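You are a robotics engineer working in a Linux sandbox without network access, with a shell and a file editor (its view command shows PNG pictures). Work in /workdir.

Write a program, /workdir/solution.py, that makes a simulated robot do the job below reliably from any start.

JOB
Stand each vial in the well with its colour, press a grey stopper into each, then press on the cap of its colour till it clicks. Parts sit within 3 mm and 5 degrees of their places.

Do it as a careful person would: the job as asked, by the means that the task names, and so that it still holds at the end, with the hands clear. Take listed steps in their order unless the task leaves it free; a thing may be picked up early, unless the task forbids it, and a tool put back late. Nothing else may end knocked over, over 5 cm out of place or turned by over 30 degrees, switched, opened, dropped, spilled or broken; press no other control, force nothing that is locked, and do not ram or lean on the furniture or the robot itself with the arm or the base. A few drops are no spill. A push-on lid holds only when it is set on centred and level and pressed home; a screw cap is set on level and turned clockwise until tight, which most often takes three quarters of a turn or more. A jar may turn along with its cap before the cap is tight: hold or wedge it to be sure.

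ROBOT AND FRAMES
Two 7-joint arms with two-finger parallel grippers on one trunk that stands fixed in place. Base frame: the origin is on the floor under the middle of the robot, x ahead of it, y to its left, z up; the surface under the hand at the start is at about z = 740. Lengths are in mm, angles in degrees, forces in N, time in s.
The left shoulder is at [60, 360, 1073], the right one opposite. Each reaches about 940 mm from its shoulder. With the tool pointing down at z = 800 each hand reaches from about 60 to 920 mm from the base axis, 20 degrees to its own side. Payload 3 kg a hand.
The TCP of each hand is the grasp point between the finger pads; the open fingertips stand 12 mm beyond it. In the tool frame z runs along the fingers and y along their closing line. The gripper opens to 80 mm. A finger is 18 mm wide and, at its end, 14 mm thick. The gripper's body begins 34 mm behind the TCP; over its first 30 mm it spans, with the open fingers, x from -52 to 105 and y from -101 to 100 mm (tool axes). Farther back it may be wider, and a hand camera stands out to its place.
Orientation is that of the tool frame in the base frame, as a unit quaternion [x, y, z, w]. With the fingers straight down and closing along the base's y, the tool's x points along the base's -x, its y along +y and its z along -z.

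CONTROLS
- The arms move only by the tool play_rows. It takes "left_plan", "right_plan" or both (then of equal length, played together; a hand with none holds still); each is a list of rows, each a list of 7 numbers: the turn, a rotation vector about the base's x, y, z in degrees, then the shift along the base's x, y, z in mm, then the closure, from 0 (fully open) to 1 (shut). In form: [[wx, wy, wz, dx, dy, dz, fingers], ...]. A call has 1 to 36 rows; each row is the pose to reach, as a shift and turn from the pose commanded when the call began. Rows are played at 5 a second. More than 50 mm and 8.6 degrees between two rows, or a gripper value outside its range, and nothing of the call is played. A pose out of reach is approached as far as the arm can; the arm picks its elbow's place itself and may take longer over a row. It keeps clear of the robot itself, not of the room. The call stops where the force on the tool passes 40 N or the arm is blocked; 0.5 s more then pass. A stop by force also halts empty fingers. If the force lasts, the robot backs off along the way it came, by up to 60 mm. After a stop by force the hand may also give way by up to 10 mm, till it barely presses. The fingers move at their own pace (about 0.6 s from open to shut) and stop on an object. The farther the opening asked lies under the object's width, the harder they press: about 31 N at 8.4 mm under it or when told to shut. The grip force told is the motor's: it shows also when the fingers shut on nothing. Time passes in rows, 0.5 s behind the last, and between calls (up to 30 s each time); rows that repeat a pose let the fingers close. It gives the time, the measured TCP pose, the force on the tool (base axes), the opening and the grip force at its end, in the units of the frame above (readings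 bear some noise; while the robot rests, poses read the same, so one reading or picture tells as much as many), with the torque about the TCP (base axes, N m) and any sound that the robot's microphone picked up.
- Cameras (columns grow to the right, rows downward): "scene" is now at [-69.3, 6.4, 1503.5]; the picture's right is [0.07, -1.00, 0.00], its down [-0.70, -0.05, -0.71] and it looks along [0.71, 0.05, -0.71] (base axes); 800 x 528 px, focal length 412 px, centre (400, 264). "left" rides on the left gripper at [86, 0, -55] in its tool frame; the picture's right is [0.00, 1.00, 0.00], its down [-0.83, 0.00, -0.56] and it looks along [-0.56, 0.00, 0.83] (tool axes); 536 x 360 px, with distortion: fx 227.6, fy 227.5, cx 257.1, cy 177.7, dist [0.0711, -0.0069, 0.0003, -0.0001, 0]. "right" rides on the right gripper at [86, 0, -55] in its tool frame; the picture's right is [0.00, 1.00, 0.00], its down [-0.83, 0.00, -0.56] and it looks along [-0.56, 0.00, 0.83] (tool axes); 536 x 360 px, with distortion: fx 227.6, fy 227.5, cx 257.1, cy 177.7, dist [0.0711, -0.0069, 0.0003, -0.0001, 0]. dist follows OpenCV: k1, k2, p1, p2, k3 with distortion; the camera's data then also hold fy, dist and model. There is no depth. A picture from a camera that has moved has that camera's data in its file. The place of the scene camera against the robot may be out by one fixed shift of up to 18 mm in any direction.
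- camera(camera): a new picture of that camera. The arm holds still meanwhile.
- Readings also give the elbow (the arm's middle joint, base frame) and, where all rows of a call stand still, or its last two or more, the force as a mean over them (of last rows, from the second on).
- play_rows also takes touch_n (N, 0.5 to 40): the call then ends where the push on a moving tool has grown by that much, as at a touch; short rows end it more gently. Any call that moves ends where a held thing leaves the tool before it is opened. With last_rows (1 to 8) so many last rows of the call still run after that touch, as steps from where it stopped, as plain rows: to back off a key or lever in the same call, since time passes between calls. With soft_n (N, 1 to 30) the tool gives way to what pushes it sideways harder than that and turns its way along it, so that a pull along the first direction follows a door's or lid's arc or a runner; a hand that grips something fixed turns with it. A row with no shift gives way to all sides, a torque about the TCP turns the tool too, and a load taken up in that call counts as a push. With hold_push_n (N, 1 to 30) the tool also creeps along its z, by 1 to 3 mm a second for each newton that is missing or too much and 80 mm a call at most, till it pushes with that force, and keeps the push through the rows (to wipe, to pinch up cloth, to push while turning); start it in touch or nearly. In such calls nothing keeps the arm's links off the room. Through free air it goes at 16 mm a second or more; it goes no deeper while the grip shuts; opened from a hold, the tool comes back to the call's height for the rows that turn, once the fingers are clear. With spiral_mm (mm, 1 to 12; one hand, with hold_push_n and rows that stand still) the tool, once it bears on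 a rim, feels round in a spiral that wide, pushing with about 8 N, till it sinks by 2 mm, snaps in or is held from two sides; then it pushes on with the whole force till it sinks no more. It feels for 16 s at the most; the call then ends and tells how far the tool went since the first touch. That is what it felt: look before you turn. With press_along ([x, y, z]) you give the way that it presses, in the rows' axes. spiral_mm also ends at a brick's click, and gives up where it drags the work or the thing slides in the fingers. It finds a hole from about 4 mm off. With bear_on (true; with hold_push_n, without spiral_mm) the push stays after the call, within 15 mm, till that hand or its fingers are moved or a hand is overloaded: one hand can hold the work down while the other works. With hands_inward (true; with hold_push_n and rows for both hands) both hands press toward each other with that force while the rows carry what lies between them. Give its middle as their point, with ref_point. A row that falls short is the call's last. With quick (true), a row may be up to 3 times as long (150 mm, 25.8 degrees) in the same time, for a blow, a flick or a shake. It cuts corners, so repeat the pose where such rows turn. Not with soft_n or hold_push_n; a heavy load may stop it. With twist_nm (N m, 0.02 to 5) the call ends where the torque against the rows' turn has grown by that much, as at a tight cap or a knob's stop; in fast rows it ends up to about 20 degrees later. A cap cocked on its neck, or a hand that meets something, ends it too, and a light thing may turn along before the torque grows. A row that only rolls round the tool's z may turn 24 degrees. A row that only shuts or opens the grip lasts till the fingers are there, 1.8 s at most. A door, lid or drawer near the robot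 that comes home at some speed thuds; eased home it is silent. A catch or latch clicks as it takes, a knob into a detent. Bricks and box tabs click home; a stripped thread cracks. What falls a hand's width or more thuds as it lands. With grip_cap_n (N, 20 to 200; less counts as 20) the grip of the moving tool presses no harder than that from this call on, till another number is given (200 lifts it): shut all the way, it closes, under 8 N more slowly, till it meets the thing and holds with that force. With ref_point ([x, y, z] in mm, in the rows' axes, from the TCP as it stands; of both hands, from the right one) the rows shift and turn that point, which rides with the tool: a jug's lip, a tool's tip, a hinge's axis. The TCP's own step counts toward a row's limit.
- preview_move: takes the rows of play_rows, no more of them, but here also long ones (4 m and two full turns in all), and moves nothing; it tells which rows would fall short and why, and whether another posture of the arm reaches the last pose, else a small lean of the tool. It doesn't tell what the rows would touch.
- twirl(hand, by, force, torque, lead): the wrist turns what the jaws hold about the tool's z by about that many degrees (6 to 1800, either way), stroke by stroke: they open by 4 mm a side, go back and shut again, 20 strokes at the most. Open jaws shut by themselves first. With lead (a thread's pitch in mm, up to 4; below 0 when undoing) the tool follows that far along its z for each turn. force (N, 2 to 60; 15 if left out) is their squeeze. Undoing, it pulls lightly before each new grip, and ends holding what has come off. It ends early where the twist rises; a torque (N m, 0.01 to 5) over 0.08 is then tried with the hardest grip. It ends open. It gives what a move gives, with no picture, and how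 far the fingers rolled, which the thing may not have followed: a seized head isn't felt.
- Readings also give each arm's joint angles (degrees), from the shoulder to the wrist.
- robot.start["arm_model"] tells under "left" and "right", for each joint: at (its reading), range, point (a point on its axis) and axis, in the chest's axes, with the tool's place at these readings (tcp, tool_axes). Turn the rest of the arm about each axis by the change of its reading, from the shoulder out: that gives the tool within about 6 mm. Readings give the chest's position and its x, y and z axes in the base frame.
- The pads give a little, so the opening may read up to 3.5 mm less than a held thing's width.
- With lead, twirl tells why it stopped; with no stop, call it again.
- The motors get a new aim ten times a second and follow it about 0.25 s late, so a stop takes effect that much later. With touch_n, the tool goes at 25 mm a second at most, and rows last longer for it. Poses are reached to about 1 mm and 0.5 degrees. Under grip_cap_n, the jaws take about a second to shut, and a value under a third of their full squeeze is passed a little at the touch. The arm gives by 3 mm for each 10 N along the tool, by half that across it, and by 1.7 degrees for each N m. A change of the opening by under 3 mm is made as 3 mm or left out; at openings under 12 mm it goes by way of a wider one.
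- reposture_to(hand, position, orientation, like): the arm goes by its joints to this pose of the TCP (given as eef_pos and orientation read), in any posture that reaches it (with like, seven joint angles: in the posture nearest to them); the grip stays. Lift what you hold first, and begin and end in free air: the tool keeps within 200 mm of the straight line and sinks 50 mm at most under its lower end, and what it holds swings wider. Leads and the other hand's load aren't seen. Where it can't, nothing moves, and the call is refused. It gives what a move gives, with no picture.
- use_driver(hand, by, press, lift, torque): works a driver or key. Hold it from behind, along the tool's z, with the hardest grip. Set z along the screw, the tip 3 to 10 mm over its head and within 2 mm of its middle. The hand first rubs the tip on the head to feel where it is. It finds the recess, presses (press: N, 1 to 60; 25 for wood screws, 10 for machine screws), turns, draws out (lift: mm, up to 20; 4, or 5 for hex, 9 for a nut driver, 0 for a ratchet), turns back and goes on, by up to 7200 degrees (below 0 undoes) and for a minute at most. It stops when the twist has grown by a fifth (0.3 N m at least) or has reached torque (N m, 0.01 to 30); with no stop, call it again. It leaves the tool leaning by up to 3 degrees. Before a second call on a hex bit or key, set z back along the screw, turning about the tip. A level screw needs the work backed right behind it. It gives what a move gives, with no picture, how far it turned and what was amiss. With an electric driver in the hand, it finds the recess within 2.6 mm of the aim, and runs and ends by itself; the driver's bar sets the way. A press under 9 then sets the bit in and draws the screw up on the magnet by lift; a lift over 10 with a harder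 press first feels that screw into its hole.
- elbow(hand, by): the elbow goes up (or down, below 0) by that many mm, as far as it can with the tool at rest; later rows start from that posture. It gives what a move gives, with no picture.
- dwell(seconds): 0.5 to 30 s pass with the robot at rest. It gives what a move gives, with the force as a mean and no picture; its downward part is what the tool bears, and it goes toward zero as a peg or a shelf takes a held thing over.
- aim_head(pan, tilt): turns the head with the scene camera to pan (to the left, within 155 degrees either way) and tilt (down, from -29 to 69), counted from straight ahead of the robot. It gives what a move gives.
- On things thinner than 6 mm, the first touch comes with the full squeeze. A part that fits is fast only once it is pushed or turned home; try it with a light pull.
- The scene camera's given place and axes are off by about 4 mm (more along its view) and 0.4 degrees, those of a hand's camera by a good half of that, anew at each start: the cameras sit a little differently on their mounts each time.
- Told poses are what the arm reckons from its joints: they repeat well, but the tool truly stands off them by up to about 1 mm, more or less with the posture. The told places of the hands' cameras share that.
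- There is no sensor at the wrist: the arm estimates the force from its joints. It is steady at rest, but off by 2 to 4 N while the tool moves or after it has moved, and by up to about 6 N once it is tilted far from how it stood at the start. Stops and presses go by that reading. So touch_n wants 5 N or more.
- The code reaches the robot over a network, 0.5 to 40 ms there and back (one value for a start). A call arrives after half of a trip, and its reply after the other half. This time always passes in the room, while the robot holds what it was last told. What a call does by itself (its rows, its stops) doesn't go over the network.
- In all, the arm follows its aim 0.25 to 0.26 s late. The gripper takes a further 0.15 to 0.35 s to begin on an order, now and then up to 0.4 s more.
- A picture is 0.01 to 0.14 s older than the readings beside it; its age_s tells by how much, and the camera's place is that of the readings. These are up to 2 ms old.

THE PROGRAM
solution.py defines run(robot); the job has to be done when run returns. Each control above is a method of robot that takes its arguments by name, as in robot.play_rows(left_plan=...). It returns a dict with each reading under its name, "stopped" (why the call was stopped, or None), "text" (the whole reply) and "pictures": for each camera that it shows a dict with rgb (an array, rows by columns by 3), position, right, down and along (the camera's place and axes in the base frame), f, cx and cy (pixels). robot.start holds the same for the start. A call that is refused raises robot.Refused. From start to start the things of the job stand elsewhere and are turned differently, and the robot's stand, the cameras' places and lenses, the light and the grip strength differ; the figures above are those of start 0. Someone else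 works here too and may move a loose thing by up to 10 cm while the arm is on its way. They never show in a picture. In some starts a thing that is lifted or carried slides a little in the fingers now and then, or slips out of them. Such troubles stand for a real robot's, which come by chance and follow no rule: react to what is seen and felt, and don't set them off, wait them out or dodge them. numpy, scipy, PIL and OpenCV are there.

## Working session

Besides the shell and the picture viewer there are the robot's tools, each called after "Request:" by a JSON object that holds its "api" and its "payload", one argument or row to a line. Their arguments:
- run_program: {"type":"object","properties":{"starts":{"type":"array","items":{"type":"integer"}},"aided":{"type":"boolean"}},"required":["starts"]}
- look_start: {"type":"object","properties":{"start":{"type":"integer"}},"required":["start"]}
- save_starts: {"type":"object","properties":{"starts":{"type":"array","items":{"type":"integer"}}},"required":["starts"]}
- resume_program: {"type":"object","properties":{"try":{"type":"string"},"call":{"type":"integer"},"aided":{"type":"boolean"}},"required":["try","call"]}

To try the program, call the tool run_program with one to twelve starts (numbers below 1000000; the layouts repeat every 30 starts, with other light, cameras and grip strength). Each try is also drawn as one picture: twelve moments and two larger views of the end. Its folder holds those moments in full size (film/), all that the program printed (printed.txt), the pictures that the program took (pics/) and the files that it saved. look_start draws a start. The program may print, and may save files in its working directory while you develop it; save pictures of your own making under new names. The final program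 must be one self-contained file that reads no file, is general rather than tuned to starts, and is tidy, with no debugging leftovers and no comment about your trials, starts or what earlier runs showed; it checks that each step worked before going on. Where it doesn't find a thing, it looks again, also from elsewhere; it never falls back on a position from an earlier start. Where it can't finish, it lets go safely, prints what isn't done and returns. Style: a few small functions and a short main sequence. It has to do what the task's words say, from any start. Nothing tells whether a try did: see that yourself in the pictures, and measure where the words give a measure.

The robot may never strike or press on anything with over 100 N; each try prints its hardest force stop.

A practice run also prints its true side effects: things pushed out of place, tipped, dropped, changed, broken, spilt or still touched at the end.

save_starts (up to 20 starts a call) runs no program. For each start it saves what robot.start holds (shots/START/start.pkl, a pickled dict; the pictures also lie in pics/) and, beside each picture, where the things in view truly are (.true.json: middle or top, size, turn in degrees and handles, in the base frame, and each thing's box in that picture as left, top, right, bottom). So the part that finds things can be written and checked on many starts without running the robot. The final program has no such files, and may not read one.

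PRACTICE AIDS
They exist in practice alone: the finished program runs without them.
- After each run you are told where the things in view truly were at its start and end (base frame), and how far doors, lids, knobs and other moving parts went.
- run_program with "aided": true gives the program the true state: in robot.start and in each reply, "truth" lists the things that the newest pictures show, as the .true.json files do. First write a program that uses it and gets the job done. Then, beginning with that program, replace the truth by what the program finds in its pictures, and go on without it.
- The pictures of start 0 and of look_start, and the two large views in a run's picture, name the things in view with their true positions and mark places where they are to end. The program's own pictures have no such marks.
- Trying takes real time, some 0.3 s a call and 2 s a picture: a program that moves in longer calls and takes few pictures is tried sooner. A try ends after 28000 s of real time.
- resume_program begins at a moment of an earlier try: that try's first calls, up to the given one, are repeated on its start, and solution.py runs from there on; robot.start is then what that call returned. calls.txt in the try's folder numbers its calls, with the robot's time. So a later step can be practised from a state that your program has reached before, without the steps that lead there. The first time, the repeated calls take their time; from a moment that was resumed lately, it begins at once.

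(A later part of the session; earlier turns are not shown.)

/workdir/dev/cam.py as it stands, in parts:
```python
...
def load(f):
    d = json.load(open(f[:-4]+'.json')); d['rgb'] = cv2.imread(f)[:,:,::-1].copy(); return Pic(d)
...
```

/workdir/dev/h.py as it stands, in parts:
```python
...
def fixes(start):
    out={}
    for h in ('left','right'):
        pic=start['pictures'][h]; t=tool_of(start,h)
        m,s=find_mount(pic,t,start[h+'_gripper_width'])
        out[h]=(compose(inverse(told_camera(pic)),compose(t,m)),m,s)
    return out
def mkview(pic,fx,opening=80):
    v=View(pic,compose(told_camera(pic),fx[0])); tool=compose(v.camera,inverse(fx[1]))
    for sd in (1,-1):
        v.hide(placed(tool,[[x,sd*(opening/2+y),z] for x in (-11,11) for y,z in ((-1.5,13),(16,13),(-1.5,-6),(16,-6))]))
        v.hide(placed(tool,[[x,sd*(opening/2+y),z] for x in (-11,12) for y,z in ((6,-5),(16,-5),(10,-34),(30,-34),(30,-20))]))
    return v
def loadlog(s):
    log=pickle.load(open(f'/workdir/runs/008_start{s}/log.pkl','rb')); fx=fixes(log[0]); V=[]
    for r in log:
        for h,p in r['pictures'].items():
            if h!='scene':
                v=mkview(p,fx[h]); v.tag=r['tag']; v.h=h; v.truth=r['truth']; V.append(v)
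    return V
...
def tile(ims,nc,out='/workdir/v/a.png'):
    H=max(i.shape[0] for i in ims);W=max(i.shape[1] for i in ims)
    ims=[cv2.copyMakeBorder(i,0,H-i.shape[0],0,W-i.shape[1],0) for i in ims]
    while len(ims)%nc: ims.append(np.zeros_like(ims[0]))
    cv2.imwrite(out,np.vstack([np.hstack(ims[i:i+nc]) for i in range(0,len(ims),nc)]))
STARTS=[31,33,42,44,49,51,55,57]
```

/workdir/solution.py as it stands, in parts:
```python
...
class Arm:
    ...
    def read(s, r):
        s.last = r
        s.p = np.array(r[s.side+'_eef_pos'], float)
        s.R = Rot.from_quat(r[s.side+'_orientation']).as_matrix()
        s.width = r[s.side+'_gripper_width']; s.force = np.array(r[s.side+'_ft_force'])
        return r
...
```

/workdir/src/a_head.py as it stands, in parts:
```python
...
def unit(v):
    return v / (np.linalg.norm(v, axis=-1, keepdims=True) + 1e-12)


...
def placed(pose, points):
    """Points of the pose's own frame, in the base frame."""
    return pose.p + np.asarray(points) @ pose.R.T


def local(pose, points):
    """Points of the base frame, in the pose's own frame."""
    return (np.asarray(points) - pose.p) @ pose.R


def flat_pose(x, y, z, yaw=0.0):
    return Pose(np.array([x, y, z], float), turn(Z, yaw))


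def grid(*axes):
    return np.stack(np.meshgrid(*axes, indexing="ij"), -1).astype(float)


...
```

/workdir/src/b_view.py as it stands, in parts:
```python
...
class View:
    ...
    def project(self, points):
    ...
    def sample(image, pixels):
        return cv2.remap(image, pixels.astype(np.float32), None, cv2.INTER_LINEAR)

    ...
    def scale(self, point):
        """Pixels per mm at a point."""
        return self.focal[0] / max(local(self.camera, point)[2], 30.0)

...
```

```bash
cd /workdir; cat src/b_view.py; cat dev/h.py; cat dev/base.py; cat tab.py
```

```text
# ---------------------------------------------------------------- pictures

def told_camera(picture):
    u, _, vt = np.linalg.svd(np.array([picture[k] for k in ("right", "down", "along")], float).T)
    return Pose(np.array(picture["position"], float), u @ vt)


class View:
    """A picture, evened out in brightness, with its camera's pose."""

    def __init__(self, picture, camera):
        self.camera = camera
        self.focal = np.array([picture["f"], picture.get("fy", picture["f"])])
        self.centre = np.array([picture["cx"], picture["cy"]]) - 0.5
        self.dist = picture.get("dist", np.zeros(5))
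        rgb = picture["rgb"].astype(np.float32)
        self.rgb = rgb / np.float32(np.percentile(rgb.mean(2), 96))
        self.clear = np.ones(rgb.shape[:2], np.float32)
        self._slopes = {}

    def project(self, points):
        q = local(self.camera, points)
        xy = np.clip(q[..., :2] / np.maximum(q[..., 2:], 1e-3), -1.6, 1.6)
        x, y = xy[..., 0], xy[..., 1]
        r2 = x * x + y * y
        k1, k2, p1, p2, k3 = self.dist
        gain = 1 + r2 * (k1 + r2 * (k2 + r2 * k3))
        bent = np.stack([x * gain + 2 * p1 * x * y + p2 * (r2 + 2 * x * x),
                         y * gain + 2 * p2 * x * y + p1 * (r2 + 2 * y * y)], -1)
        return bent * self.focal + self.centre

    @staticmethod
    def sample(image, pixels):
        return cv2.remap(image, pixels.astype(np.float32), None, cv2.INTER_LINEAR)

    def hide(self, points):
        """Leaves out what lies behind the convex hull of these points."""
        hull = cv2.convexHull(np.round(self.project(points)).astype(np.int32))
        cv2.fillConvexPoly(self.clear, hull, 0.0)

    def scale(self, point):
        """Pixels per mm at a point."""
        return self.focal[0] / max(local(self.camera, point)[2], 30.0)

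    def slopes(self, blur):
        """The colours' steps along columns and rows, at this blur in pixels."""
        blur = float(min((0.7, 1.0, 1.5, 2.2, 3.2), key=lambda b: abs(np.log(b / blur))))
        if blur not in self._slopes:
            smooth = cv2.GaussianBlur(self.rgb, (0, 0), blur) * np.float32(2.5 * np.hypot(blur, 0.9))
            self._slopes[blur] = np.gradient(smooth, axis=1), np.gradient(smooth, axis=0)
        return self._slopes[blur]


# ---------------------------------------------------------------- outlines
# An outline is a table of edge points in a thing's own frame, as seen from the
# eye: point, tangent, the side that has the hue, and that hue ("any": unknown).

def edge(points, along, inward, hue):
    return np.stack(np.broadcast_arrays(points, along, inward, HUE[hue]), 1).astype(float)


def line(a, b, inward, hue, count):
    return edge(np.linspace(a, b, count), np.subtract(b, a), inward, hue)


def circle(radius, height, out, inward, hue):
    return edge(out * radius + Z * height, np.cross(Z, out), inward, hue)


def flanks(radius, low, high, eye, hue, count):
    """The two straight sides of a cylinder's silhouette."""
    spread = np.degrees(np.arccos(min(radius / max(np.hypot(*eye[:2]), 1e-6), 1.0)))
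    outs = [turn(Z, heading(eye) + sign * spread)[:, 0] for sign in (1, -1)]
    sides = np.vstack([line(o * radius + Z * low, o * radius + Z * high, -o, hue, count) for o in outs])
    return sides if spread > 60 else sides[:0]


def disc(radius, low, high, eye, hue, count, crease=True):
    """A short cylinder's silhouette, with the crease of the face that is in view."""
    out = spokes(count)
    side = out @ eye > radius
    rims = [flanks(radius, 0.7 * low + 0.3 * high, 0.3 * low + 0.7 * high, eye, hue, 2)]
    for height, up in ((high, 1), (low, -1)):
        if (eye[2] - height) * up > 0:
            rims.append(circle(radius, height, out[~side], -out[~side], hue))
            if crease:
                rims.append(circle(radius, height, out[side], -out[side], "any"))
        else:
            rims.append(circle(radius, height, out[side], -up * Z, hue))
    return np.vstack(rims)


def cap_outline(colour, eye):
    half = HEIGHT["cap"] / 2
    return disc(RADIUS["cap"], -half, half, eye, colour, 36, crease=False)


def stopper_outline(_, eye):
    half = HEIGHT["stopper"] / 2
    under = half - FLANGE
    plug = disc(PLUG_RADIUS, -half, under, eye, "any", 16)
    plug = plug[plug[:, 0, 2] < under - 0.1]
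    if eye[2] > under:
        point = plug[:, 0]
        through = point + (eye - point) * ((under - point[:, 2]) / (eye[2] - point[:, 2]))[:, None]
        plug = plug[np.hypot(*through.T[:2]) > RADIUS["stopper"] + 1]
    return np.vstack([disc(RADIUS["stopper"], under, half, eye, "any", 32), plug])


def vial_outline(colour, eye):
    radius, foot = RADIUS["vial"], -HEIGHT["vial"] / 2
    out = spokes(36)
    out = out[(unit(eye - out * radius) * out).sum(1) > 0.15]
    rims = [circle(radius, foot + height, out, side * Z, colour)
            for band in BANDS for height, side in zip(band, (1, -1))]
    return np.vstack(rims + [flanks(radius, foot + 8, foot + BANDS[1][1], eye, "any", 10)])


def block_outline(_, eye):
    out = spokes(28)
    rings = [circle(radius, 0, out, side * out, colour) + [X * WELL_PITCH * (k - 1), 0 * X, 0 * X, 0 * X]
             for k, colour in enumerate(COLOURS) for radius, side in zip(RING_RADII, (1, -1))]
    return np.vstack(rings)


def board_outline(_, eye):
    corners = np.array([[1, 1, 0], [-1, 1, 0], [-1, -1, 0], [1, -1, 0]]) * [*BOARD_HALF, 0]
    return np.vstack([line(a, b, -unit(a + b), "dark", 30) for a, b in zip(corners, np.roll(corners, 1, 0))])


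def pads_outline(opening, eye):
    """The black pads against the fingers and the background, in the tool's frame."""
    edges = []
    for side in (1, -1):
        def at(x, y, z):
            return np.array([x, side * (opening / 2 + y), z])
        edges += [line(at(9, 9.5, 9), at(9, 9.65, -3), -side * Y, "dark", 10),
                  line(at(7, 8.07, -5), at(-7, 8.07, -5), -side * Y, "dark", 10),
                  line(at(9, 2.5, 10.57), at(9, 7, 10.57), -Z, "dark", 5),
                  line(at(-9, 2, -4.27), at(-9, 6, -4.27), X, "dark", 5)]
    return np.vstack(edges)


# ---------------------------------------------------------------- fitting

def trace(outline, pose, view):
    """An outline's points, their pixels, their normals there and their hues."""
    edges = outline(local(pose, view.camera.p))
    points = edges[:, 0]
    pixels, ahead, inside = (view.project(placed(pose, points + 0.2 * unit(step)))
                             for step in (0 * points, edges[:, 1], edges[:, 2]))
    normals = unit(ahead - pixels)[:, ::-1] * [1, -1]
    normals *= np.where(((inside - pixels) * normals).sum(1) < 0, -1, 1)[:, None]
    return points, pixels, normals.astype(np.float32), edges[:, 3].astype(np.float32)


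def contrast(view, pixels, normals, hues, blur):
    """How strong an edge of the right kind lies at these pixels (tries x points)."""
    du, dv = (view.sample(slope, pixels) for slope in view.slopes(blur))
    across = du * normals[:, :1] + dv * normals[:, 1:]
    strength = np.einsum("tpc,pc->tp", across, hues)
    plain = ~hues.any(1)
    if plain.any():
        along = du[:, plain] * normals[plain, 1:] - dv[:, plain] * normals[plain, :1]
        strength[:, plain] = salience(across[:, plain]) - salience(along)
    return strength


def salience(steps):
    light = steps.mean(-1)
    return np.sqrt(light ** 2 + 3 * (steps[..., 0] - steps[..., 2]) ** 2)


def match(outline, pose, views, blur, shifts=np.zeros((1, 3))):
    """How well the outline fits the views, from 0 to 1, for each shift of the pose."""
    total, count = 0.0, 10.0
    for view in views:
        _, pixels, normals, hues = trace(outline, pose, view)
        if len(pixels):
            pixels = pixels + (view.project(pose.p + shifts) - view.project(pose.p))[:, None]
            clear = view.sample(view.clear, pixels)
            strength = contrast(view, pixels, normals, hues, blur * view.scale(pose.p))
            total, count = total + (np.tanh(strength / 0.12) * clear).sum(1), count + clear.sum(1)
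    return total / count + np.zeros(len(shifts))


def nudged(pose, change):
    return Pose(pose.p + change[:3], turn(change[3:], 1) @ pose.R)


def nearest_edges(outline, pose, view, reach):
    """For each of the outline's points, the best edge within reach (mm) of it."""
    points, pixels, normals, hues = trace(outline, pose, view)
    if not len(points):
        return points, pixels, normals, np.zeros(0)
    span = max(reach * view.scale(pose.p), 1.5)
    steps = np.linspace(-span, span, 21)[:, None]
    strength = contrast(view, pixels + steps[..., None] * normals, normals, hues, span / 5)
    best = (strength * (1 - 0.4 * (steps / span) ** 2))[1:-1].argmax(0) + 1
    before, peak, after = (strength[best + k, np.arange(len(best))] for k in (-1, 0, 1))
    between = np.clip(0.5 * (after - before) / np.maximum(2 * peak - before - after, 1e-6), -1, 1)
    found = pixels + (steps[best, 0] + between * span / 10)[:, None] * normals
    weight = np.tanh(np.maximum(peak - 0.02, 0) / 0.12) * view.sample(view.clear, found[None])[0]
    return points, found, normals, weight


def fit(outline, pose, views, freedom, reaches=(4, 3, 2, 1.2)):
    """Moves the pose, by the rows of freedom (shift and turn), onto the edges seen."""
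    for reach in reaches:
        rows, misses, weights = [], [], []
        for view in views:
            points, found, normals, weight = nearest_edges(outline, pose, view, reach)

            def miss(change):
                return ((view.project(placed(nudged(pose, change), points)) - found) * normals).sum(1)
            misses.append(miss(np.zeros(6)))
            rows.append(np.array([miss(0.1 * way) - misses[-1] for way in freedom]).T / 0.1)
            weights.append(weight)
        rows, misses, weights = np.vstack(rows), np.concatenate(misses), np.concatenate(weights)
        step = np.zeros(len(freedom))
        for tolerance in (3.0, 1.5, 1.0, 0.7, 0.5):
            trust = rows.T * weights / (1 + ((misses + rows @ step) / tolerance) ** 2)
            step = np.linalg.solve(trust @ rows + 0.02 * np.eye(len(step)), -trust @ misses)
        pose = nudged(pose, step @ freedom)
    return pose


SLIDE, SHIFT, SLIDE_TURN, FREE = (np.eye(6)[k] for k in ([0, 1], [0, 1, 2], [0, 1, 5], range(6)))


def find_mount(picture, tool, opening):
    """The camera's true pose on the gripper, from where it sees the finger pads."""
    told = told_camera(picture)
    view = View(picture, Pose(local(tool, told.p), tool.R.T @ told.R))

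    def outline(eye):
        return pads_outline(opening, eye)
    tries = [flat_pose(*(view.camera.R[:, 2] * depth)) for depth in range(-12, 13, 2)]
    across = grid(np.arange(-7, 7.1, 0.7), np.arange(-7, 7.1, 0.7), [0]).reshape(-1, 3) @ view.camera.R.T
    scores = np.array([match(outline, pose, [view], 0.6, across) for pose in tries])
    depth, shift = np.unravel_index(scores.argmax(), scores.shape)
    pads = Pose(tries[depth].p + across[shift], np.eye(3))
    pads = fit(outline, pads, [view], np.vstack([SHIFT, np.r_[0, 0, 0, view.camera.R[:, 2]]]), (1.5, 1, 0.8))
    return Pose(local(pads, view.camera.p), pads.R.T @ view.camera.R), match(outline, pads, [view], 0.3)[0]


import pickle,glob,json,time,sys,os
from functools import partial
for f in sorted(glob.glob('/workdir/src/[a-y]_*.py')): exec(compile(open(f).read(),f,'exec'))
np.set_printoptions(suppress=True,precision=2,linewidth=160)
def tool_of(r,h): return Pose(np.array(r[h+'_eef_pos'],float),Rotation.from_quat(r[h+'_orientation']).as_matrix())
def compose(a,b): return Pose(placed(a,b.p),a.R@b.R)
def inverse(a): return Pose(-a.p@a.R,a.R.T)
def fixes(start):
    out={}
    for h in ('left','right'):
        pic=start['pictures'][h]; t=tool_of(start,h)
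        m,s=find_mount(pic,t,start[h+'_gripper_width'])
        out[h]=(compose(inverse(told_camera(pic)),compose(t,m)),m,s)
    return out
def mkview(pic,fx,opening=80):
    v=View(pic,compose(told_camera(pic),fx[0])); tool=compose(v.camera,inverse(fx[1]))
    for sd in (1,-1):
        v.hide(placed(tool,[[x,sd*(opening/2+y),z] for x in (-11,11) for y,z in ((-1.5,13),(16,13),(-1.5,-6),(16,-6))]))
        v.hide(placed(tool,[[x,sd*(opening/2+y),z] for x in (-11,12) for y,z in ((6,-5),(16,-5),(10,-34),(30,-34),(30,-20))]))
    return v
def loadlog(s):
    log=pickle.load(open(f'/workdir/runs/008_start{s}/log.pkl','rb')); fx=fixes(log[0]); V=[]
    for r in log:
        for h,p in r['pictures'].items():
            if h!='scene':
                v=mkview(p,fx[h]); v.tag=r['tag']; v.h=h; v.truth=r['truth']; V.append(v)
    return V
def draw(view,items,k=3,half=45,centre=None,half_mm=None):
    c=view.project(items[0][1].p if centre is None else centre)
    if half_mm: hp=half_mm*view.scale(items[0][1].p); k=half*k/hp; half=hp
    n=int(round(2*half*k))
    M=np.array([[k,0,-(c[0]-half)*k],[0,k,-(c[1]-half)*k]])
    im=cv2.warpAffine(np.clip(view.rgb*view.clear[...,None].clip(.6,1)*215,0,255).astype(np.uint8)[:,:,::-1].copy(),M,(n,n),flags=cv2.INTER_CUBIC)
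    for o,pose in items:
        for u in trace(o,pose,view)[1]:
            q=M@[*u,1]; cv2.circle(im,(int(q[0]*16),int(q[1]*16)),20,(0,255,255),-1,cv2.LINE_AA,4)
    return im
def tile(ims,nc,out='/workdir/v/a.png'):
    H=max(i.shape[0] for i in ims);W=max(i.shape[1] for i in ims)
    ims=[cv2.copyMakeBorder(i,0,H-i.shape[0],0,W-i.shape[1],0) for i in ims]
    while len(ims)%nc: ims.append(np.zeros_like(ims[0]))
    cv2.imwrite(out,np.vstack([np.hstack(ims[i:i+nc]) for i in range(0,len(ims),nc)]))
STARTS=[31,33,42,44,49,51,55,57]
import numpy as np, cv2, pickle, time
from scipy.spatial.transform import Rotation as Rot

DOWN = np.diag([-1.0, 1.0, -1.0])
def rot(axis, deg):
    axis = np.asarray(axis, float)
    return Rot.from_rotvec(axis / np.linalg.norm(axis) * np.radians(deg)).as_matrix()
def tool(yaw=0, lean=0):
    return rot([0,0,1], yaw) @ rot([0,1,0], -lean) @ DOWN

class Arm:
    def __init__(s, robot, side):
        s.robot, s.side = robot, side
        s.read(robot.start); s.cp, s.cR = s.p.copy(), s.R.copy(); s.grip = 1 - s.width/80 if s.width<79 else 0
    def read(s, r):
        s.last = r
        s.p = np.array(r[s.side+'_eef_pos'], float)
        s.R = Rot.from_quat(r[s.side+'_orientation']).as_matrix()
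        s.width = r[s.side+'_gripper_width']; s.force = np.array(r[s.side+'_ft_force'])
        return r
    def rows(s, p, R, step=40, turn=8, grip=None):
        g = s.grip if grip is None else grip
        w = Rot.from_matrix(R @ s.cR.T).as_rotvec(degrees=True); d = np.asarray(p,float) - s.cp
        n = int(max(1, np.ceil(np.linalg.norm(d)/step), np.ceil(np.linalg.norm(w)/turn)))
        return [[*(w*k/n), *(d*k/n), g] for k in range(1, n+1)]
    def go(s, p=None, R=None, step=40, turn=8, grip=None, hold=0, **kw):
        p = s.cp if p is None else np.asarray(p, float); R = s.cR if R is None else R
        rows = s.rows(p, R, step, turn, grip); rows += [rows[-1]]*hold
        if grip is not None: s.grip = grip
        r = s.read(s.robot.play_rows(**{s.side+'_plan': [[float(x) for x in q] for q in rows]}, **kw))
        s.cp, s.cR = s.p.copy(), s.R.copy()
        return r
    def look(s):
        r = s.robot.camera(camera=s.side); return r
def things(r, name):
    return [t for t in r['truth'] if name in t['name']]

def show(tag, A, r, *names):
    print(tag, 'stop:', bool(r['stopped']), 'p', A.p, 'F', A.force, r.get(A.side+'_mean force'), 'w', A.width, r[A.side+'_gripper_force'])
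    for l in r['text'].split('\n'):
        if not any(l.startswith(k) for k in ['left_','right_','left joints','right joints','chest','head','clock']): print('     |', l, [k for k in r if not k.startswith(('left','right','chest','head','clock','text','stopped','truth','pictures'))])
def tr(A, name):
    r = A.look(); print('   truth', [(t['name'], t['centre'], t['tilt'], t['foot_top_z']) for t in things(r, name)])
import json,pickle,sys
for s in range(30):
    T={}
    L=[]
    for c in ['scene','left','right']:
        for t in json.load(open(f'shots/{s}/pics/000_{c}.true.json'))['things']:
            k=(t['name'],tuple(t['centre']))
            if k not in T: T[k]=t; t['cams']=''
            T[k]['cams']+=c[0]
    d=pickle.load(open(f'shots/{s}/start.pkl','rb'))
    print('==',s,d['left_eef_pos'],d['right_eef_pos'],d['head pan, tilt'],d['pictures']['scene']['position'],d['pictures']['scene']['f'],d['pictures']['left']['f'])
    for t in T.values():
        print('   ',t['name'],[int(x) for x in t['centre']],[int(x) for x in t['size']],t['yaw'],t['tilt'],t['cams'],{k:v for k,v in t.items() if k not in('name','centre','size','yaw','tilt','foot_top_z','box','cams')} or '')
```

```bash
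cd /workdir; python tab.py | cut -c1-110 | head -70; python - <<'E'
import pickle
d=pickle.load(open('shots/0/start.pkl','rb'))
print(d.keys()); print(d['arm_model']); print(d['text'][:1500])
import json
print(json.load(open('shots/0/pics/000_scene.true.json'))['things'][:3])
E
```

```text
== 0 [513.7, 150.1, 1055.7] [620.6, -242.4, 1080.2] [3.8, 45.0] [ -69.3    6.4 1503.5] 411.9 227.6
    capping block [651, -14, 763] [240, 80, 28] -95.0 0 slr 
    red label vial [754, 268, 796] [52, 52, 94] -166.0 0 slr 
    green label vial [602, 261, 796] [52, 52, 94] -60.0 0 slr 
    blue label vial [744, 453, 796] [52, 52, 94] 167.0 0 slr 
    vial stopper [737, -255, 755] [31, 31, 13] -2.0 0 slr 
    vial stopper [598, -176, 755] [31, 31, 13] 7.0 0 slr 
    vial stopper [599, -235, 755] [31, 31, 13] -38.0 0 slr 
    red vial cap [606, -306, 754] [40, 40, 15] -159.0 21 slr 
    green vial cap [747, 77, 756] [40, 40, 15] 124.0 0 slr 
    blue vial cap [681, -183, 756] [40, 40, 15] 87.0 0 slr 
    vial kit board [624, 81, 744] [760, 280, 9] -92.0 0 slr 
== 1 [523.8, 228.8, 1092.9] [620.4, -310.4, 1002.3] [-6.9, 43.9] [ -68.7  -11.6 1505.2] 410.9 227.6
    capping block [752, -120, 763] [240, 80, 28] 91.0 0 slr 
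    red label vial [745, 83, 796] [52, 52, 94] -115.0 0 slr 
    green label vial [645, 157, 796] [52, 52, 94] 59.0 0 slr 
    blue label vial [785, 265, 796] [52, 52, 94] -20.0 0 slr 
    vial stopper [622, 30, 755] [31, 31, 13] -25.0 0 slr 
    vial stopper [617, -367, 755] [31, 31, 13] 144.0 0 slr 
    vial stopper [793, -302, 755] [31, 31, 13] 54.0 0 slr 
    red vial cap [800, -362, 756] [40, 40, 15] -158.0 0 slr 
    green vial cap [824, 100, 754] [40, 40, 15] 30.0 20 slr 
    blue vial cap [702, -381, 756] [40, 40, 15] 7.0 0 slr 
    vial kit board [671, -44, 744] [760, 280, 9] -92.0 0 slr 
== 2 [540.9, 187.1, 999.5] [553.1, -207.5, 1017.8] [3.2, 42.6] [ -66.9    5.4 1507.3] 316.2 227.6
    capping block [719, 98, 763] [240, 80, 28] -91.0 0 slr 
    red label vial [815, 83, 796] [52, 52, 94] 177.0 0 slr 
    green label vial [681, 277, 796] [52, 52, 94] -122.0 0 slr 
    blue label vial [741, 382, 796] [52, 52, 94] -109.0 0 slr 
    vial stopper [700, -153, 755] [31, 31, 13] 67.0 0 slr 
    vial stopper [842, -175, 755] [31, 31, 13] -59.0 0 slr 
    vial stopper [675, -289, 751] [31, 31, 13] -132.0 42 slr 
    red vial cap [674, -216, 756] [40, 40, 15] 38.0 0 slr 
    green vial cap [811, -30, 756] [40, 40, 15] -134.0 0 slr 
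    blue vial cap [697, -65, 756] [40, 40, 15] -136.0 0 slr 
    vial kit board [719, 98, 744] [760, 280, 9] -91.0 0 slr 
== 3 [522.1, 121.8, 996.2] [511.1, -366.7, 1003.3] [-0.6, 43.6] [-6.7700e+01 -1.0000e+00  1.5057e+03] 374.8 22
    capping block [675, -25, 763] [240, 80, 28] -90.0 0 slr 
    red label vial [868, 148, 785] [52, 52, 94] 43.0 59 slr 
    green label vial [639, 176, 796] [52, 52, 94] -75.0 0 slr 
    blue label vial [700, 302, 796] [52, 52, 94] -136.0 0 slr 
    vial stopper [735, -288, 755] [31, 31, 13] -162.0 0 slr 
    vial stopper [624, -345, 755] [31, 31, 13] -77.0 0 slr 
    vial stopper [615, -402, 755] [31, 31, 13] -23.0 0 slr 
    red vial cap [820, -347, 755] [40, 40, 15] -159.0 25 slr 
    green vial cap [784, -58, 756] [40, 40, 15] 26.0 0 slr 
    blue vial cap [724, -363, 756] [40, 40, 15] 141.0 0 slr 
    vial kit board [675, -25, 744] [760, 280, 9] -90.0 0 slr 
== 4 [590.3, 231.8, 1064.2] [524.3, -253.4, 1025.5] [-2.9, 42.6] [ -66.8   -4.9 1507.4] 379.5 227.6
    capping block [672, 9, 763] [240, 80, 28] -90.0 0 slr 
    red label vial [791, 74, 796] [52, 52, 94] 45.0 0 slr 
    green label vial [883, 291, 764] [52, 52, 94] 94.0 92 slr 
    blue label vial [782, 350, 796] [52, 52, 94] -35.0 0 slr 
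    vial stopper [747, -358, 755] [31, 31, 13] -5.0 0 slr 
    vial stopper [798, -227, 755] [31, 31, 13] -23.0 0 slr 
    vial stopper [655, -316, 755] [31, 31, 13] 48.0 0 slr 
    red vial cap [796, -301, 756] [40, 40, 15] -116.0 0 slr 
    green vial cap [779, -46, 756] [40, 40, 15] -105.0 0 slr 
    blue vial cap [616, -167, 756] [40, 40, 15] -173.0 0 slr 
    vial kit board [672, 9, 744] [760, 280, 9] -90.0 0 slr 
== 5 [542.3, 245.9, 1087.1] [576.2, -192.9, 1093.8] [5.3, 44.7] [ -69.2    8.8 1503.8] 334.3 227.6
    capping block [623, 142, 763] [240, 80, 28] 95.0 0 slr 
    red label vial [748, -8, 796] [52, 52, 94] -17.0 0 slr 
    green label vial [592, 419, 796] [52, 52, 94] -114.0 0 slr 
    blue label vial [702, 362, 796] [52, 52, 94] 74.0 0 slr 
    vial stopper [573, -67, 755] [31, 31, 13] 109.0 0 slr 
    vial stopper [637, -166, 755] [31, 31, 13] 0.0 0 slr 
    vial stopper [710, -280, 755] [31, 31, 13] -174.0 0 slr 
    red vial cap [615, -228, 756] [40, 40, 15] -81.0 0 slr 
    green vial cap [742, 86, 756] [40, 40, 15] 45.0 0 slr 
dict_keys(['stopped', 'text', 'clock', 'left_eef_pos', 'left_orientation', 'left_ft_force', 'left_wrist_torque', 'left_gripper_width', 'left_gripper_force', 'left_joint angles', 'left_elbow', 'right_eef_pos', 'right_orientation', 'right_ft_force', 'right_wrist_torque', 'right_gripper_width', 'right_gripper_force', 'right_joint angles', 'right_elbow', 'chest position', 'chest axes', 'head pan, tilt', 'pictures', 'arm_model'])
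{'left': {'at': [19.52, -7.14, 5.17, 129.18, 0.76, 57.95, 24.26], 'range': [[-164.0, 164.0], [-99.0, 99.0], [-164.0, 164.0], [6.0, 174.0], [-164.0, 164.0], [-33.0, 179.0], [-209.0, 119.0]], 'point': [[60.0, 360.0, 0.0], [60.0, 360.0, 0.0], [23.0, 373.1, 313.5], [97.3, 338.9, 323.8], [433.5, 186.2, 189.9], [433.5, 186.2, 189.9], [513.7, 150.1, 82.8]], 'axis': [[0.0, 0.0, -1.0], [0.3341, 0.9425, 0.0], [0.1172, -0.0415, -0.9922], [0.4171, 0.9088, 0.0112], [-0.7727, 0.3481, 0.5308], [0.4107, 0.9118, 0.0], [0.0002, 0.0, 1.0]], 'slides': [False, False, False, False, False, False, False], 'tcp': [513.7, 150.1, -17.2], 'tool_axes': [[-1.0, -0.0001, 0.0002], [-0.0001, 1.0, 0.0], [-0.0002, 0.0, -1.0]]}, 'right': {'at': [7.14, 3.98, 4.84, 112.22, -0.36, 63.85, 12.12], 'range': [[-164.0, 164.0], [-99.0, 99.0], [-164.0, 164.0], [6.0, 174.0], [-164.0, 164.0], [-33.0, 179.0], [-209.0, 119.0]], 'point': [[60.0, -360.0, 0.0], [60.0, -360.0, 0.0], [81.7, -357.3, 315.2], [162.2, -340.2, 309.5], [534.9, -260.7, 214.1], [534.9, -260.7, 214.1], [620.8, -242.2, 107.1]], 'axis': [[0.0, 0.0, 1.0], [-0.1243, 0.9922, 0.0], [0.0688, 0.0086, 0.9976], [-0.2073, 0.9783, 0.0058], [0.8774, 0.1885, -0.4412], [-0.21, 0.9777, 0.0001], [-0.0006, 0.0, -1.0]], 'slides': [False, False, False, False, False, False, False], 'tcp': [620.8, -242.2, 7.1], 'tool_axes': [[-1.0, 0.0, 0.0006], [0.0, 1.0, 0.0], [-0.0006, 0.0, -1.0]]}}
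clock: 0.0
left_eef_pos: [513.7, 150.1, 1055.7]
left_orientation: [0.0, 1.0, 0.0, 0.0]
left_ft_force: [0.0, 0.0, 0.0]
left_wrist_torque: [0.0, 0.0, 0.0]
left_gripper_width: 80.0
left_gripper_force: 0.0
left_joint angles: [19.5, -7.1, 5.2, 129.2, 0.8, 58.0, 24.3]
left_elbow: [96.9, 338.9, 1397.1]
right_eef_pos: [620.6, -242.4, 1080.2]
right_orientation: [0.0, 1.0, 0.0, 0.0]
right_ft_force: [0.0, 0.0, 0.0]
right_wrist_torque: [0.0, 0.0, 0.0]
right_gripper_width: 80.0
right_gripper_force: 0.1
right_joint angles: [7.1, 4.0, 4.8, 112.2, -0.4, 63.8, 12.1]
right_elbow: [161.9, -340.2, 1383.1]
chest position: [-0.1, -0.1, 1073.0]
chest axes: [[1.0, -0.0002, 0.0], [0.0002, 1.0, 0.0], [0.0, 0.0, 1.0]]
head pan, tilt: [3.8, 45.0]
[{'name': 'capping block', 'centre': [651.0, -14.0, 763.0], 'size': [240.0, 80.0, 28.0], 'yaw': -95.0, 'tilt': 0, 'foot_top_z': [749.0, 777.0], 'box': [378, 255, 478, 296]}, {'name': 'red label vial', 'centre': [754.0, 268.0, 796.0], 'size': [52.0, 52.0, 94.0], 'yaw': -166.0, 'tilt': 0, 'foot_top_z': [749.0, 843.0], 'box': [313, 219, 335, 252]}, {'name': 'green label vial', 'centre': [602.0, 261.0, 796.0], 'size': [52.0, 52.0, 94.0], 'yaw': -60.0, 'tilt': 0, 'foot_top_z': [749.0, 843.0], 'box': [301, 256, 326, 295]}]
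```

View /workdir/start0/pics/000_scene.png

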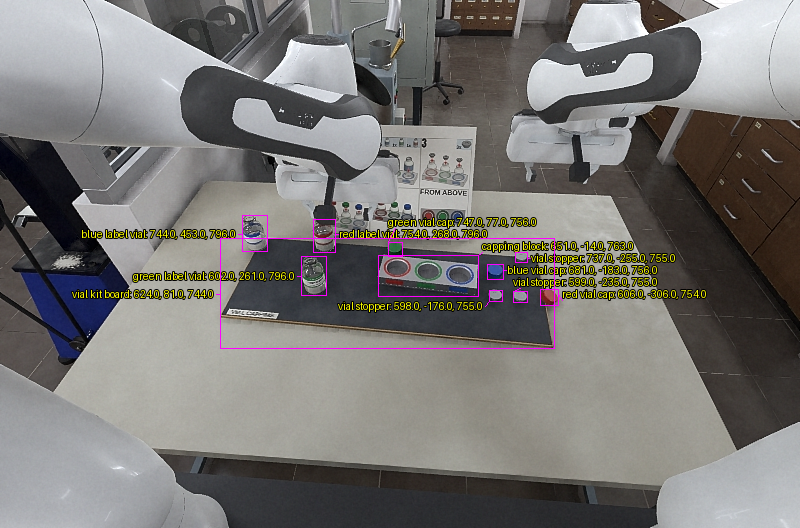

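```bash
cd /workdir; cat > t10.py <<'E'
exec(open('dev/h.py').read())
ims=[]
for s in (33,49,51):
    V=loadlog(s)
    for v in V[2:6]:
        ims.append(np.clip(v.rgb*215,0,255).astype(np.uint8)[:,:,::-1].copy())
tile([ims[i] for i in (0,1,2,3,4,5,6,7,8,9,10,11)],2,'v/a.png')
E
python t10.py; cat solution.py
```

```text
import numpy as np, cv2, pickle, time
from scipy.spatial.transform import Rotation as Rot

DOWN = np.diag([-1.0, 1.0, -1.0])
def rot(axis, deg):
    axis = np.asarray(axis, float)
    return Rot.from_rotvec(axis / np.linalg.norm(axis) * np.radians(deg)).as_matrix()
def tool(yaw=0, lean=0):
    return rot([0,0,1], yaw) @ rot([0,1,0], -lean) @ DOWN

class Arm:
    def __init__(s, robot, side):
        s.robot, s.side = robot, side
        s.read(robot.start); s.cp, s.cR = s.p.copy(), s.R.copy(); s.grip = 1 - s.width/80 if s.width<79 else 0
    def read(s, r):
        s.last = r
        s.p = np.array(r[s.side+'_eef_pos'], float)
        s.R = Rot.from_quat(r[s.side+'_orientation']).as_matrix()
        s.width = r[s.side+'_gripper_width']; s.force = np.array(r[s.side+'_ft_force'])
        return r
    def rows(s, p, R, step=40, turn=8, grip=None):
        g = s.grip if grip is None else grip
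        w = Rot.from_matrix(R @ s.cR.T).as_rotvec(degrees=True); d = np.asarray(p,float) - s.cp
        n = int(max(1, np.ceil(np.linalg.norm(d)/step), np.ceil(np.linalg.norm(w)/turn)))
        return [[*(w*k/n), *(d*k/n), g] for k in range(1, n+1)]
    def go(s, p=None, R=None, step=40, turn=8, grip=None, hold=0, **kw):
        p = s.cp if p is None else np.asarray(p, float); R = s.cR if R is None else R
        rows = s.rows(p, R, step, turn, grip); rows += [rows[-1]]*hold
        if grip is not None: s.grip = grip
        r = s.read(s.robot.play_rows(**{s.side+'_plan': [[float(x) for x in q] for q in rows]}, **kw))
        s.cp, s.cR = s.p.copy(), s.R.copy()
        return r
    def look(s):
        r = s.robot.camera(camera=s.side); return r
def things(r, name):
    return [t for t in r['truth'] if name in t['name']]

def show(tag, A, r, *names):
    print(tag, 'stop:', bool(r['stopped']), 'p', A.p, 'F', A.force, r.get(A.side+'_mean force'), 'w', A.width, r[A.side+'_gripper_force'])
    for l in r['text'].split('\n'):
        if not any(l.startswith(k) for k in ['left_','right_','left joints','right joints','chest','head','clock']): print('     |', l, [k for k in r if not k.startswith(('left','right','chest','head','clock','text','stopped','truth','pictures'))])
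def tr(A, name):
    r = A.look(); print('   truth', [(t['name'], t['centre'], t['tilt'], t['foot_top_z']) for t in things(r, name)])
def both(robot, L, R, pl, Rl, pr, Rr, grip=0):
    a, b = L.rows(pl, Rl, 48, 8.4, grip), R.rows(pr, Rr, 48, 8.4, grip)
    n = max(len(a), len(b)); a += [a[-1]]*(n-len(a)); b += [b[-1]]*(n-len(b))
    r = robot.play_rows(left_plan=np.array(a).tolist(), right_plan=np.array(b).tolist())
    if r['stopped']: print(r['stopped'])
    for A in (L, R): A.read(r); A.cp, A.cR = A.p.copy(), A.R.copy()
def run(robot):
    L, R = Arm(robot,'left'), Arm(robot,'right')
    log = []
    def snap(cam, tag):
        r = robot.camera(camera=cam); r['tag'] = tag; log.append(r)
    S = robot.start; log.append(dict(S, tag='start'))
    both(robot, L, R, [580,330,1030], tool(0), [580,-330,1030], tool(0))
    robot.aim_head(pan=0, tilt=45)
    for c in ('scene','left','right'): snap(c, 'survey')
    both(robot, L, R, [700,150,1000], tool(-15,-15), [700,-150,1000], tool(15,-15))
    for c in ('left','right'): snap(c, 'survey')
    odd = sorted([t for t in S['truth'] if ('stopper' in t['name'] or 'cap' in t['name'][-3:] or 'label' in t['name'])], key=lambda t: -t['tilt'] - t['centre'][0]/100)
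    jobs = {'left': [t for t in odd if 'label' in t['name']][:2], 'right': [t for t in odd if 'label' not in t['name'] and t['centre'][1] < -100][:2]}
    for k in range(2):
        for yaw in (-35, 35):
            P = []
            for side in ('left','right'):
                c = np.array(jobs[side][k]['centre']); T = tool(yaw, 0)
                p = c*[1,1,0] + T[:,0]*(25 if side=='right' else 45) + [0,0,900 if side=='left' or c[1] > -200 else 860]
                sh = np.array([60, 360 if side=='left' else -360, p[2]]); d = np.linalg.norm(p-sh)
                P += [sh + (p-sh)*min(1, 785/d), T]
            both(robot, L, R, *P)
            for c in ('left','right'): snap(c, 'close %s %s' % (jobs[c][k]['name'], jobs[c][k]['centre']))
    pickle.dump(log, open('log.pkl','wb'))
```

View /workdir/v/a.png

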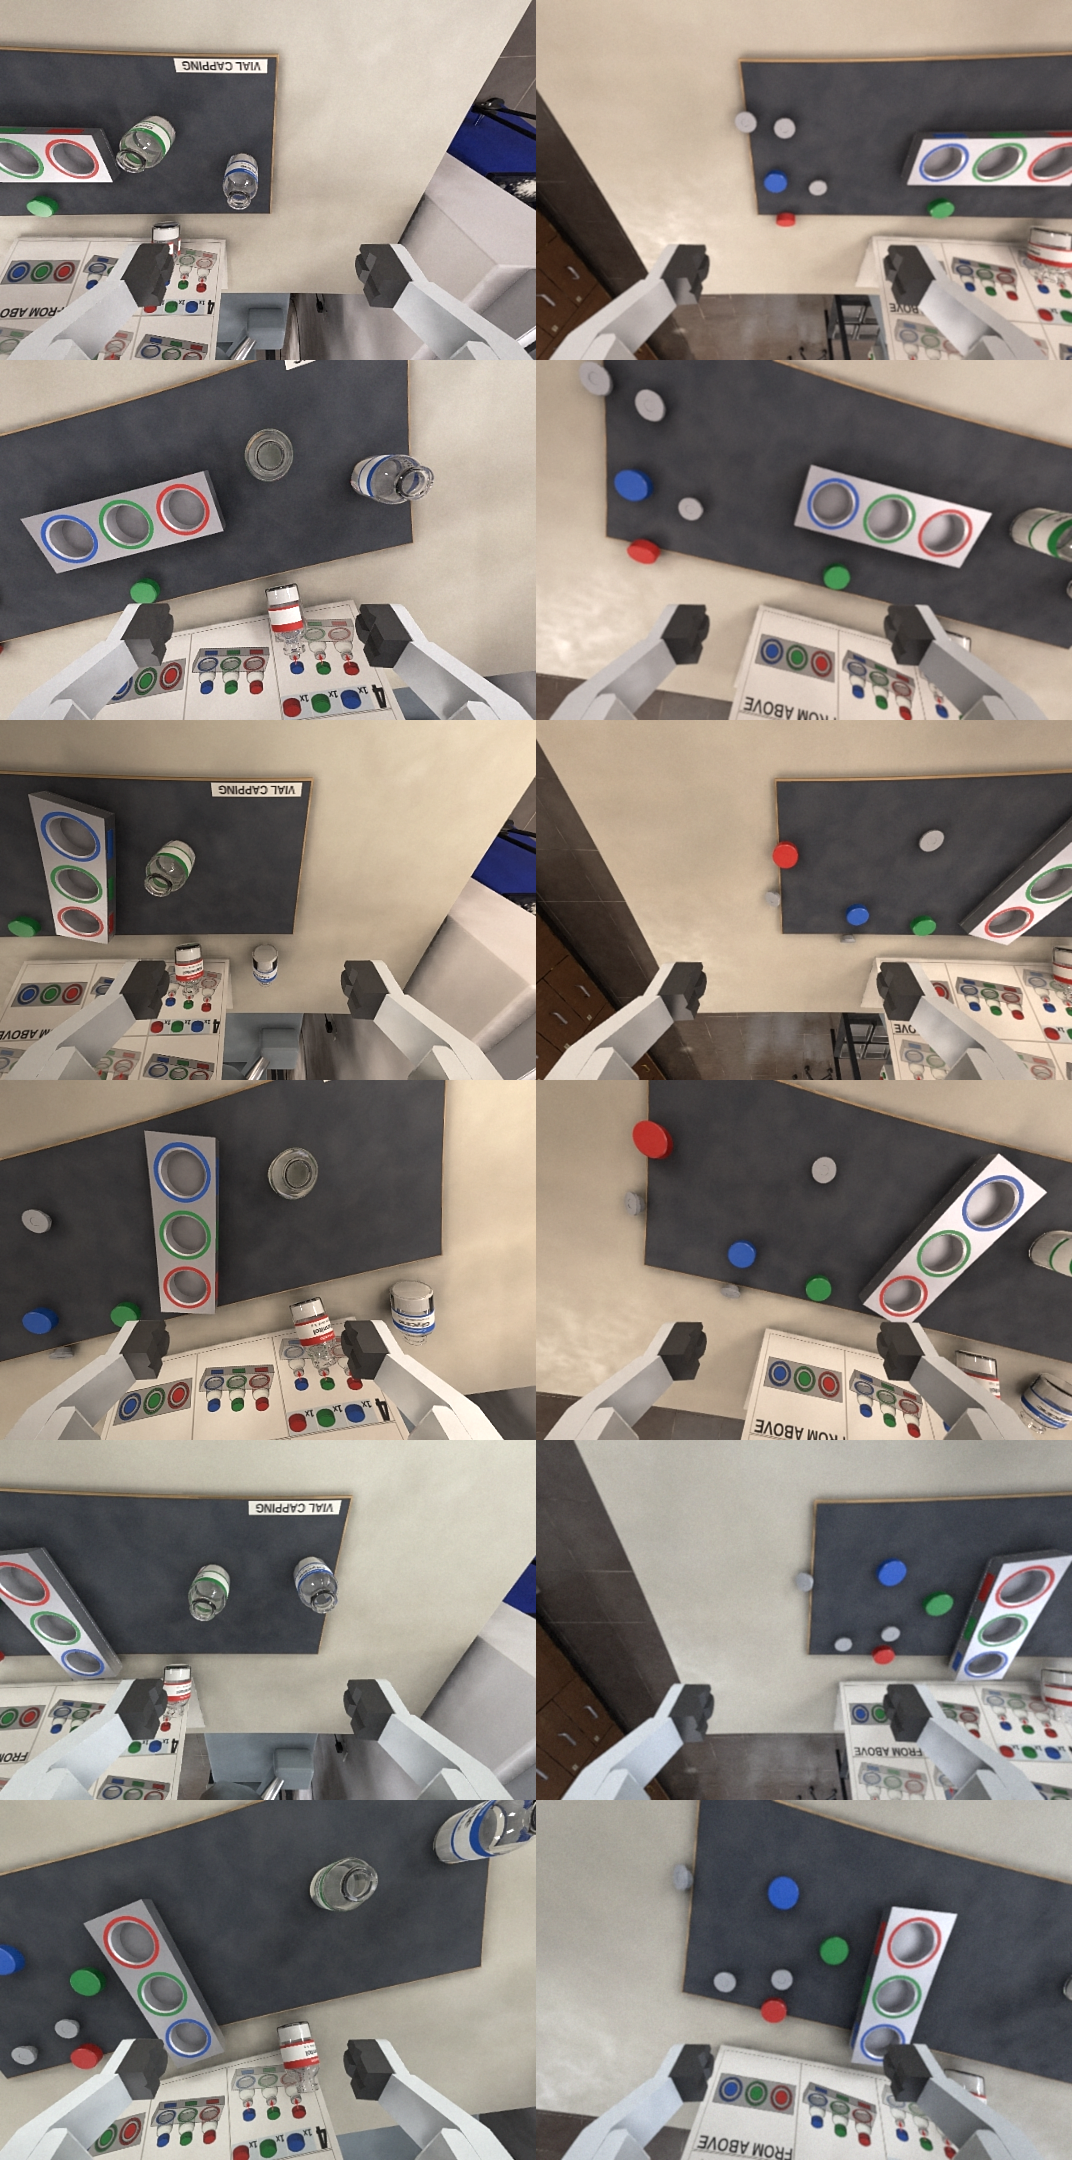

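```bash
cd /workdir; cat >> dev/h.py <<'E'
def loadshot(s):
    st=pickle.load(open(f'/workdir/shots/{s}/start.pkl','rb')); fx=fixes(st); V=[]
    for h in ('left','right'):
        v=mkview(st['pictures'][h],fx[h]); v.h=h; v.tag='start'; V.append(v)
    return V
def truth(s):
    T={}
    for c in ['scene','left','right']:
        for t in json.load(open(f'/workdir/shots/{s%30}/pics/000_{c}.true.json'))['things']: T[(t['name'],tuple(t['centre']))]=t
    return list(T.values())
E
python - <<'E'
exec(open('dev/h.py').read())
names=set()
for s in range(30): names|={t['name'] for t in truth(s)}
print(names)
log=pickle.load(open('runs/008_start33/log.pkl','rb'))
print({t['name'] for r in log for t in r['truth']})
for s in range(30):
    T={t['name']:t for t in truth(s)}
    b=T['vial kit board']; k=T['capping block']
    l=[t for n,t in T.items() if 'leaf' in n or 'card' in n or 'instr' in n]
    w=[np.array(k['centre'][:2])+78*j*np.array([np.cos(np.radians(k['yaw'])),np.sin(np.radians(k['yaw']))]) for j in (-1,0,1)]
    print(s,b['centre'][:2],b['yaw'],[(t['centre'],t['yaw']) for t in l],[(int(np.hypot(p[0]-60,p[1]-360)),int(np.hypot(p[0]-60,p[1]+360))) for p in w])
E
```

```text
{'green label vial', 'blue vial cap', 'red vial cap', 'vial kit board', 'vial stopper', 'green vial cap', 'vial leaflet', 'capping block', 'red label vial', 'blue label vial'}
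{'vial kit board', 'blue vial cap', 'green label vial', 'vial stopper', 'green vial cap', 'vial leaflet', 'capping block', 'red vial cap', 'red label vial', 'blue label vial'}
0 [624.0, 81.0] -92.0 [] [(667, 732), (699, 684), (738, 642)]
1 [671.0, -44.0] -92.0 [] [(890, 712), (842, 732), (799, 760)]
2 [719.0, 98.0] -91.0 [] [(685, 850), (709, 802), (740, 759)]
3 [675.0, -25.0] -90.0 [] [(687, 740), (725, 700), (769, 666)]
4 [672.0, 9.0] -90.0 [] [(670, 757), (705, 714), (747, 677)]
5 [614.0, 87.0] -93.0 [] [(641, 710), (603, 754), (573, 803)]
6 [670.0, 8.0] -90.0 [] [(823, 819), (859, 787), (901, 762)]
7 [690.0, 69.0] -94.0 [] [(670, 812), (693, 762), (725, 716)]
8 [625.0, 17.0] -89.0 [([922.0, 102.0, 873.0], -90.0)] [(661, 641), (678, 717), (703, 793)]
9 [685.0, 72.0] -94.0 [] [(664, 810), (688, 759), (719, 713)]
10 [634.0, -32.0] -91.0 [] [(763, 801), (692, 736), (623, 673)]
11 [619.0, 34.0] -96.0 [([927.0, -31.0, 873.0], -85.0)] [(619, 737), (647, 683), (682, 635)]
12 [714.0, 26.0] -90.0 [] [(737, 810), (744, 750), (759, 693)]
13 [625.0, -75.0] -90.0 [] [(832, 696), (757, 638), (683, 585)]
14 [731.0, 15.0] -89.0 [] [(720, 808), (754, 768), (794, 735)]
15 [639.0, 37.0] -89.0 [([931.0, 71.0, 873.0], -91.0)] [(765, 677), (692, 668), (621, 667)]
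16 [739.0, -35.0] -93.0 [] [(843, 724), (801, 753), (766, 790)]
17 [630.0, 31.0] -92.0 [([926.0, 46.0, 873.0], -89.0)] [(681, 619), (744, 688), (810, 759)]
18 [640.0, 25.0] -90.0 [([913.0, 66.0, 873.0], -94.0)] [(606, 674), (677, 733), (750, 796)]
19 [675.0, 25.0] -90.0 [] [(768, 797), (691, 747), (614, 703)]
20 [611.0, -59.0] -88.0 [([917.0, -83.0, 873.0], -90.0)] [(648, 603), (725, 644), (802, 692)]
21 [675.0, 75.0] -90.0 [] [(692, 690), (755, 762), (820, 835)]
22 [631.0, 22.0] -89.0 [] [(715, 778), (673, 700), (639, 622)]
23 [730.0, 140.0] -90.0 [] [(739, 709), (791, 786), (848, 863)]
24 [675.0, 75.0] -90.0 [([967.0, 147.0, 873.0], -96.0)] [(648, 800), (677, 753), (714, 711)]
25 [616.0, -9.0] -91.0 [([933.0, -17.0, 873.0], -87.0)] [(552, 646), (620, 705), (691, 768)]
26 [679.0, -109.0] -91.0 [] [(720, 653), (796, 675), (873, 705)]
27 [622.0, 39.0] -89.0 [] [(715, 831), (705, 761), (703, 692)]
28 [675.0, -75.0] -90.0 [] [(872, 777), (819, 700), (769, 623)]
29 [664.0, -29.0] -92.0 [] [(681, 731), (718, 688), (761, 652)]
```

```bash
cd /workdir; cat > t11.py <<'E'
exec(open('dev/h.py').read())
# leaflet frame: x away from robot, y left, origin on table under apex
data=[]
for s in range(30):
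    l=[t for t in truth(s) if 'leaflet' in t['name']]
    if l: data.append((s,flat_pose(*l[0]['centre'][:2],740,l[0]['yaw']+90),loadshot(s)))
for s in STARTS:
    V=loadlog(s); l=[t for v in V for t in v.truth if 'leaflet' in t['name']]
    if l: data.append((s,flat_pose(*l[0]['centre'][:2],740,l[0]['yaw']+90),V[:6]))
print([d[0] for d in data])
sp=[(0,-93,67),(1,-131,67),(2,-170,67),(0,37,99),(1,1,94),(2,-35,89),(0,166,94),(1,130,89),(2,95,84),(2,152,121),(1,116,121),(0,80,121)]
P=np.array([[-96.5+96.5*h/265+5,u,h] for c,u,h in sp],float)
for it in range(4):
  for i,(c,_,_) in enumerate(sp):
    A=np.zeros((3,3)); b=np.zeros(3); n=0; rays=[]
    for s,L,V in data:
        for v in V:
            w=placed(L,P[i]); u=v.project(w); r=12*v.scale(w)
            if not (r<u[0]<536-r and r<u[1]<360-r): continue
            g=grid(np.arange(-r,r,.5),np.arange(-r,r,.5)); g=g[np.hypot(g[...,0],g[...,1])<r][None]+u
            if v.sample(v.clear,g).min()<1: continue
            m=np.maximum(v.sample(v.rgb,g)[0]@HUE[COLOURS[c]]-0.15,0)
            if m.sum()<3: continue
            cen=(g[0]*m[:,None]).sum(0)/m.sum()
            q=least_squares(lambda d:v.project(v.camera.p+v.camera.R@[d[0],d[1],1])-cen,[0,0]).x
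            d=unit(L.R.T@v.camera.R@[q[0],q[1],1]); o=local(L,v.camera.p)
            M=np.eye(3)-np.outer(d,d); A+=M; b+=M@o; n+=1; rays.append((M,o))
    if n>2:
        P[i]=np.linalg.solve(A,b)
        if it==3: print(i,COLOURS[c],P[i],n,'rms',np.sqrt(np.mean([np.sum((M@(P[i]-o))**2) for M,o in rays])).round(1),'plane x',round(-96.5+96.5*P[i][2]/265,1))
E
python t11.py
```

```text
[8, 11, 15, 17, 18, 20, 24, 25, 31, 33, 42, 44, 49, 51, 55, 57]
0 red [-64.33 -94.75  59.11] 28 rms 1.2 plane x -75.0
1 green [ -64.69 -134.39   59.4 ] 31 rms 1.4 plane x -74.9
2 blue [ -65.1  -173.85   59.27] 36 rms 1.6 plane x -74.9
3 red [-47.24  36.27  89.75] 31 rms 1.8 plane x -63.8
4 green [-49.34   0.2   85.74] 32 rms 1.9 plane x -65.3
5 blue [-52.27 -36.05  80.75] 29 rms 1.8 plane x -67.1
6 red [-49.59 170.86  85.18] 38 rms 1.8 plane x -65.5
7 green [-51.36 134.57  82.09] 39 rms 1.9 plane x -66.6
8 blue [-54.59  98.15  77.47] 41 rms 2.1 plane x -68.3
9 blue [-32.13 157.28 113.45] 32 rms 1.6 plane x -55.2
10 green [-32.64 119.18 114.16] 30 rms 1.8 plane x -54.9
11 red [-33.82  81.24 114.11] 28 rms 1.7 plane x -54.9
```

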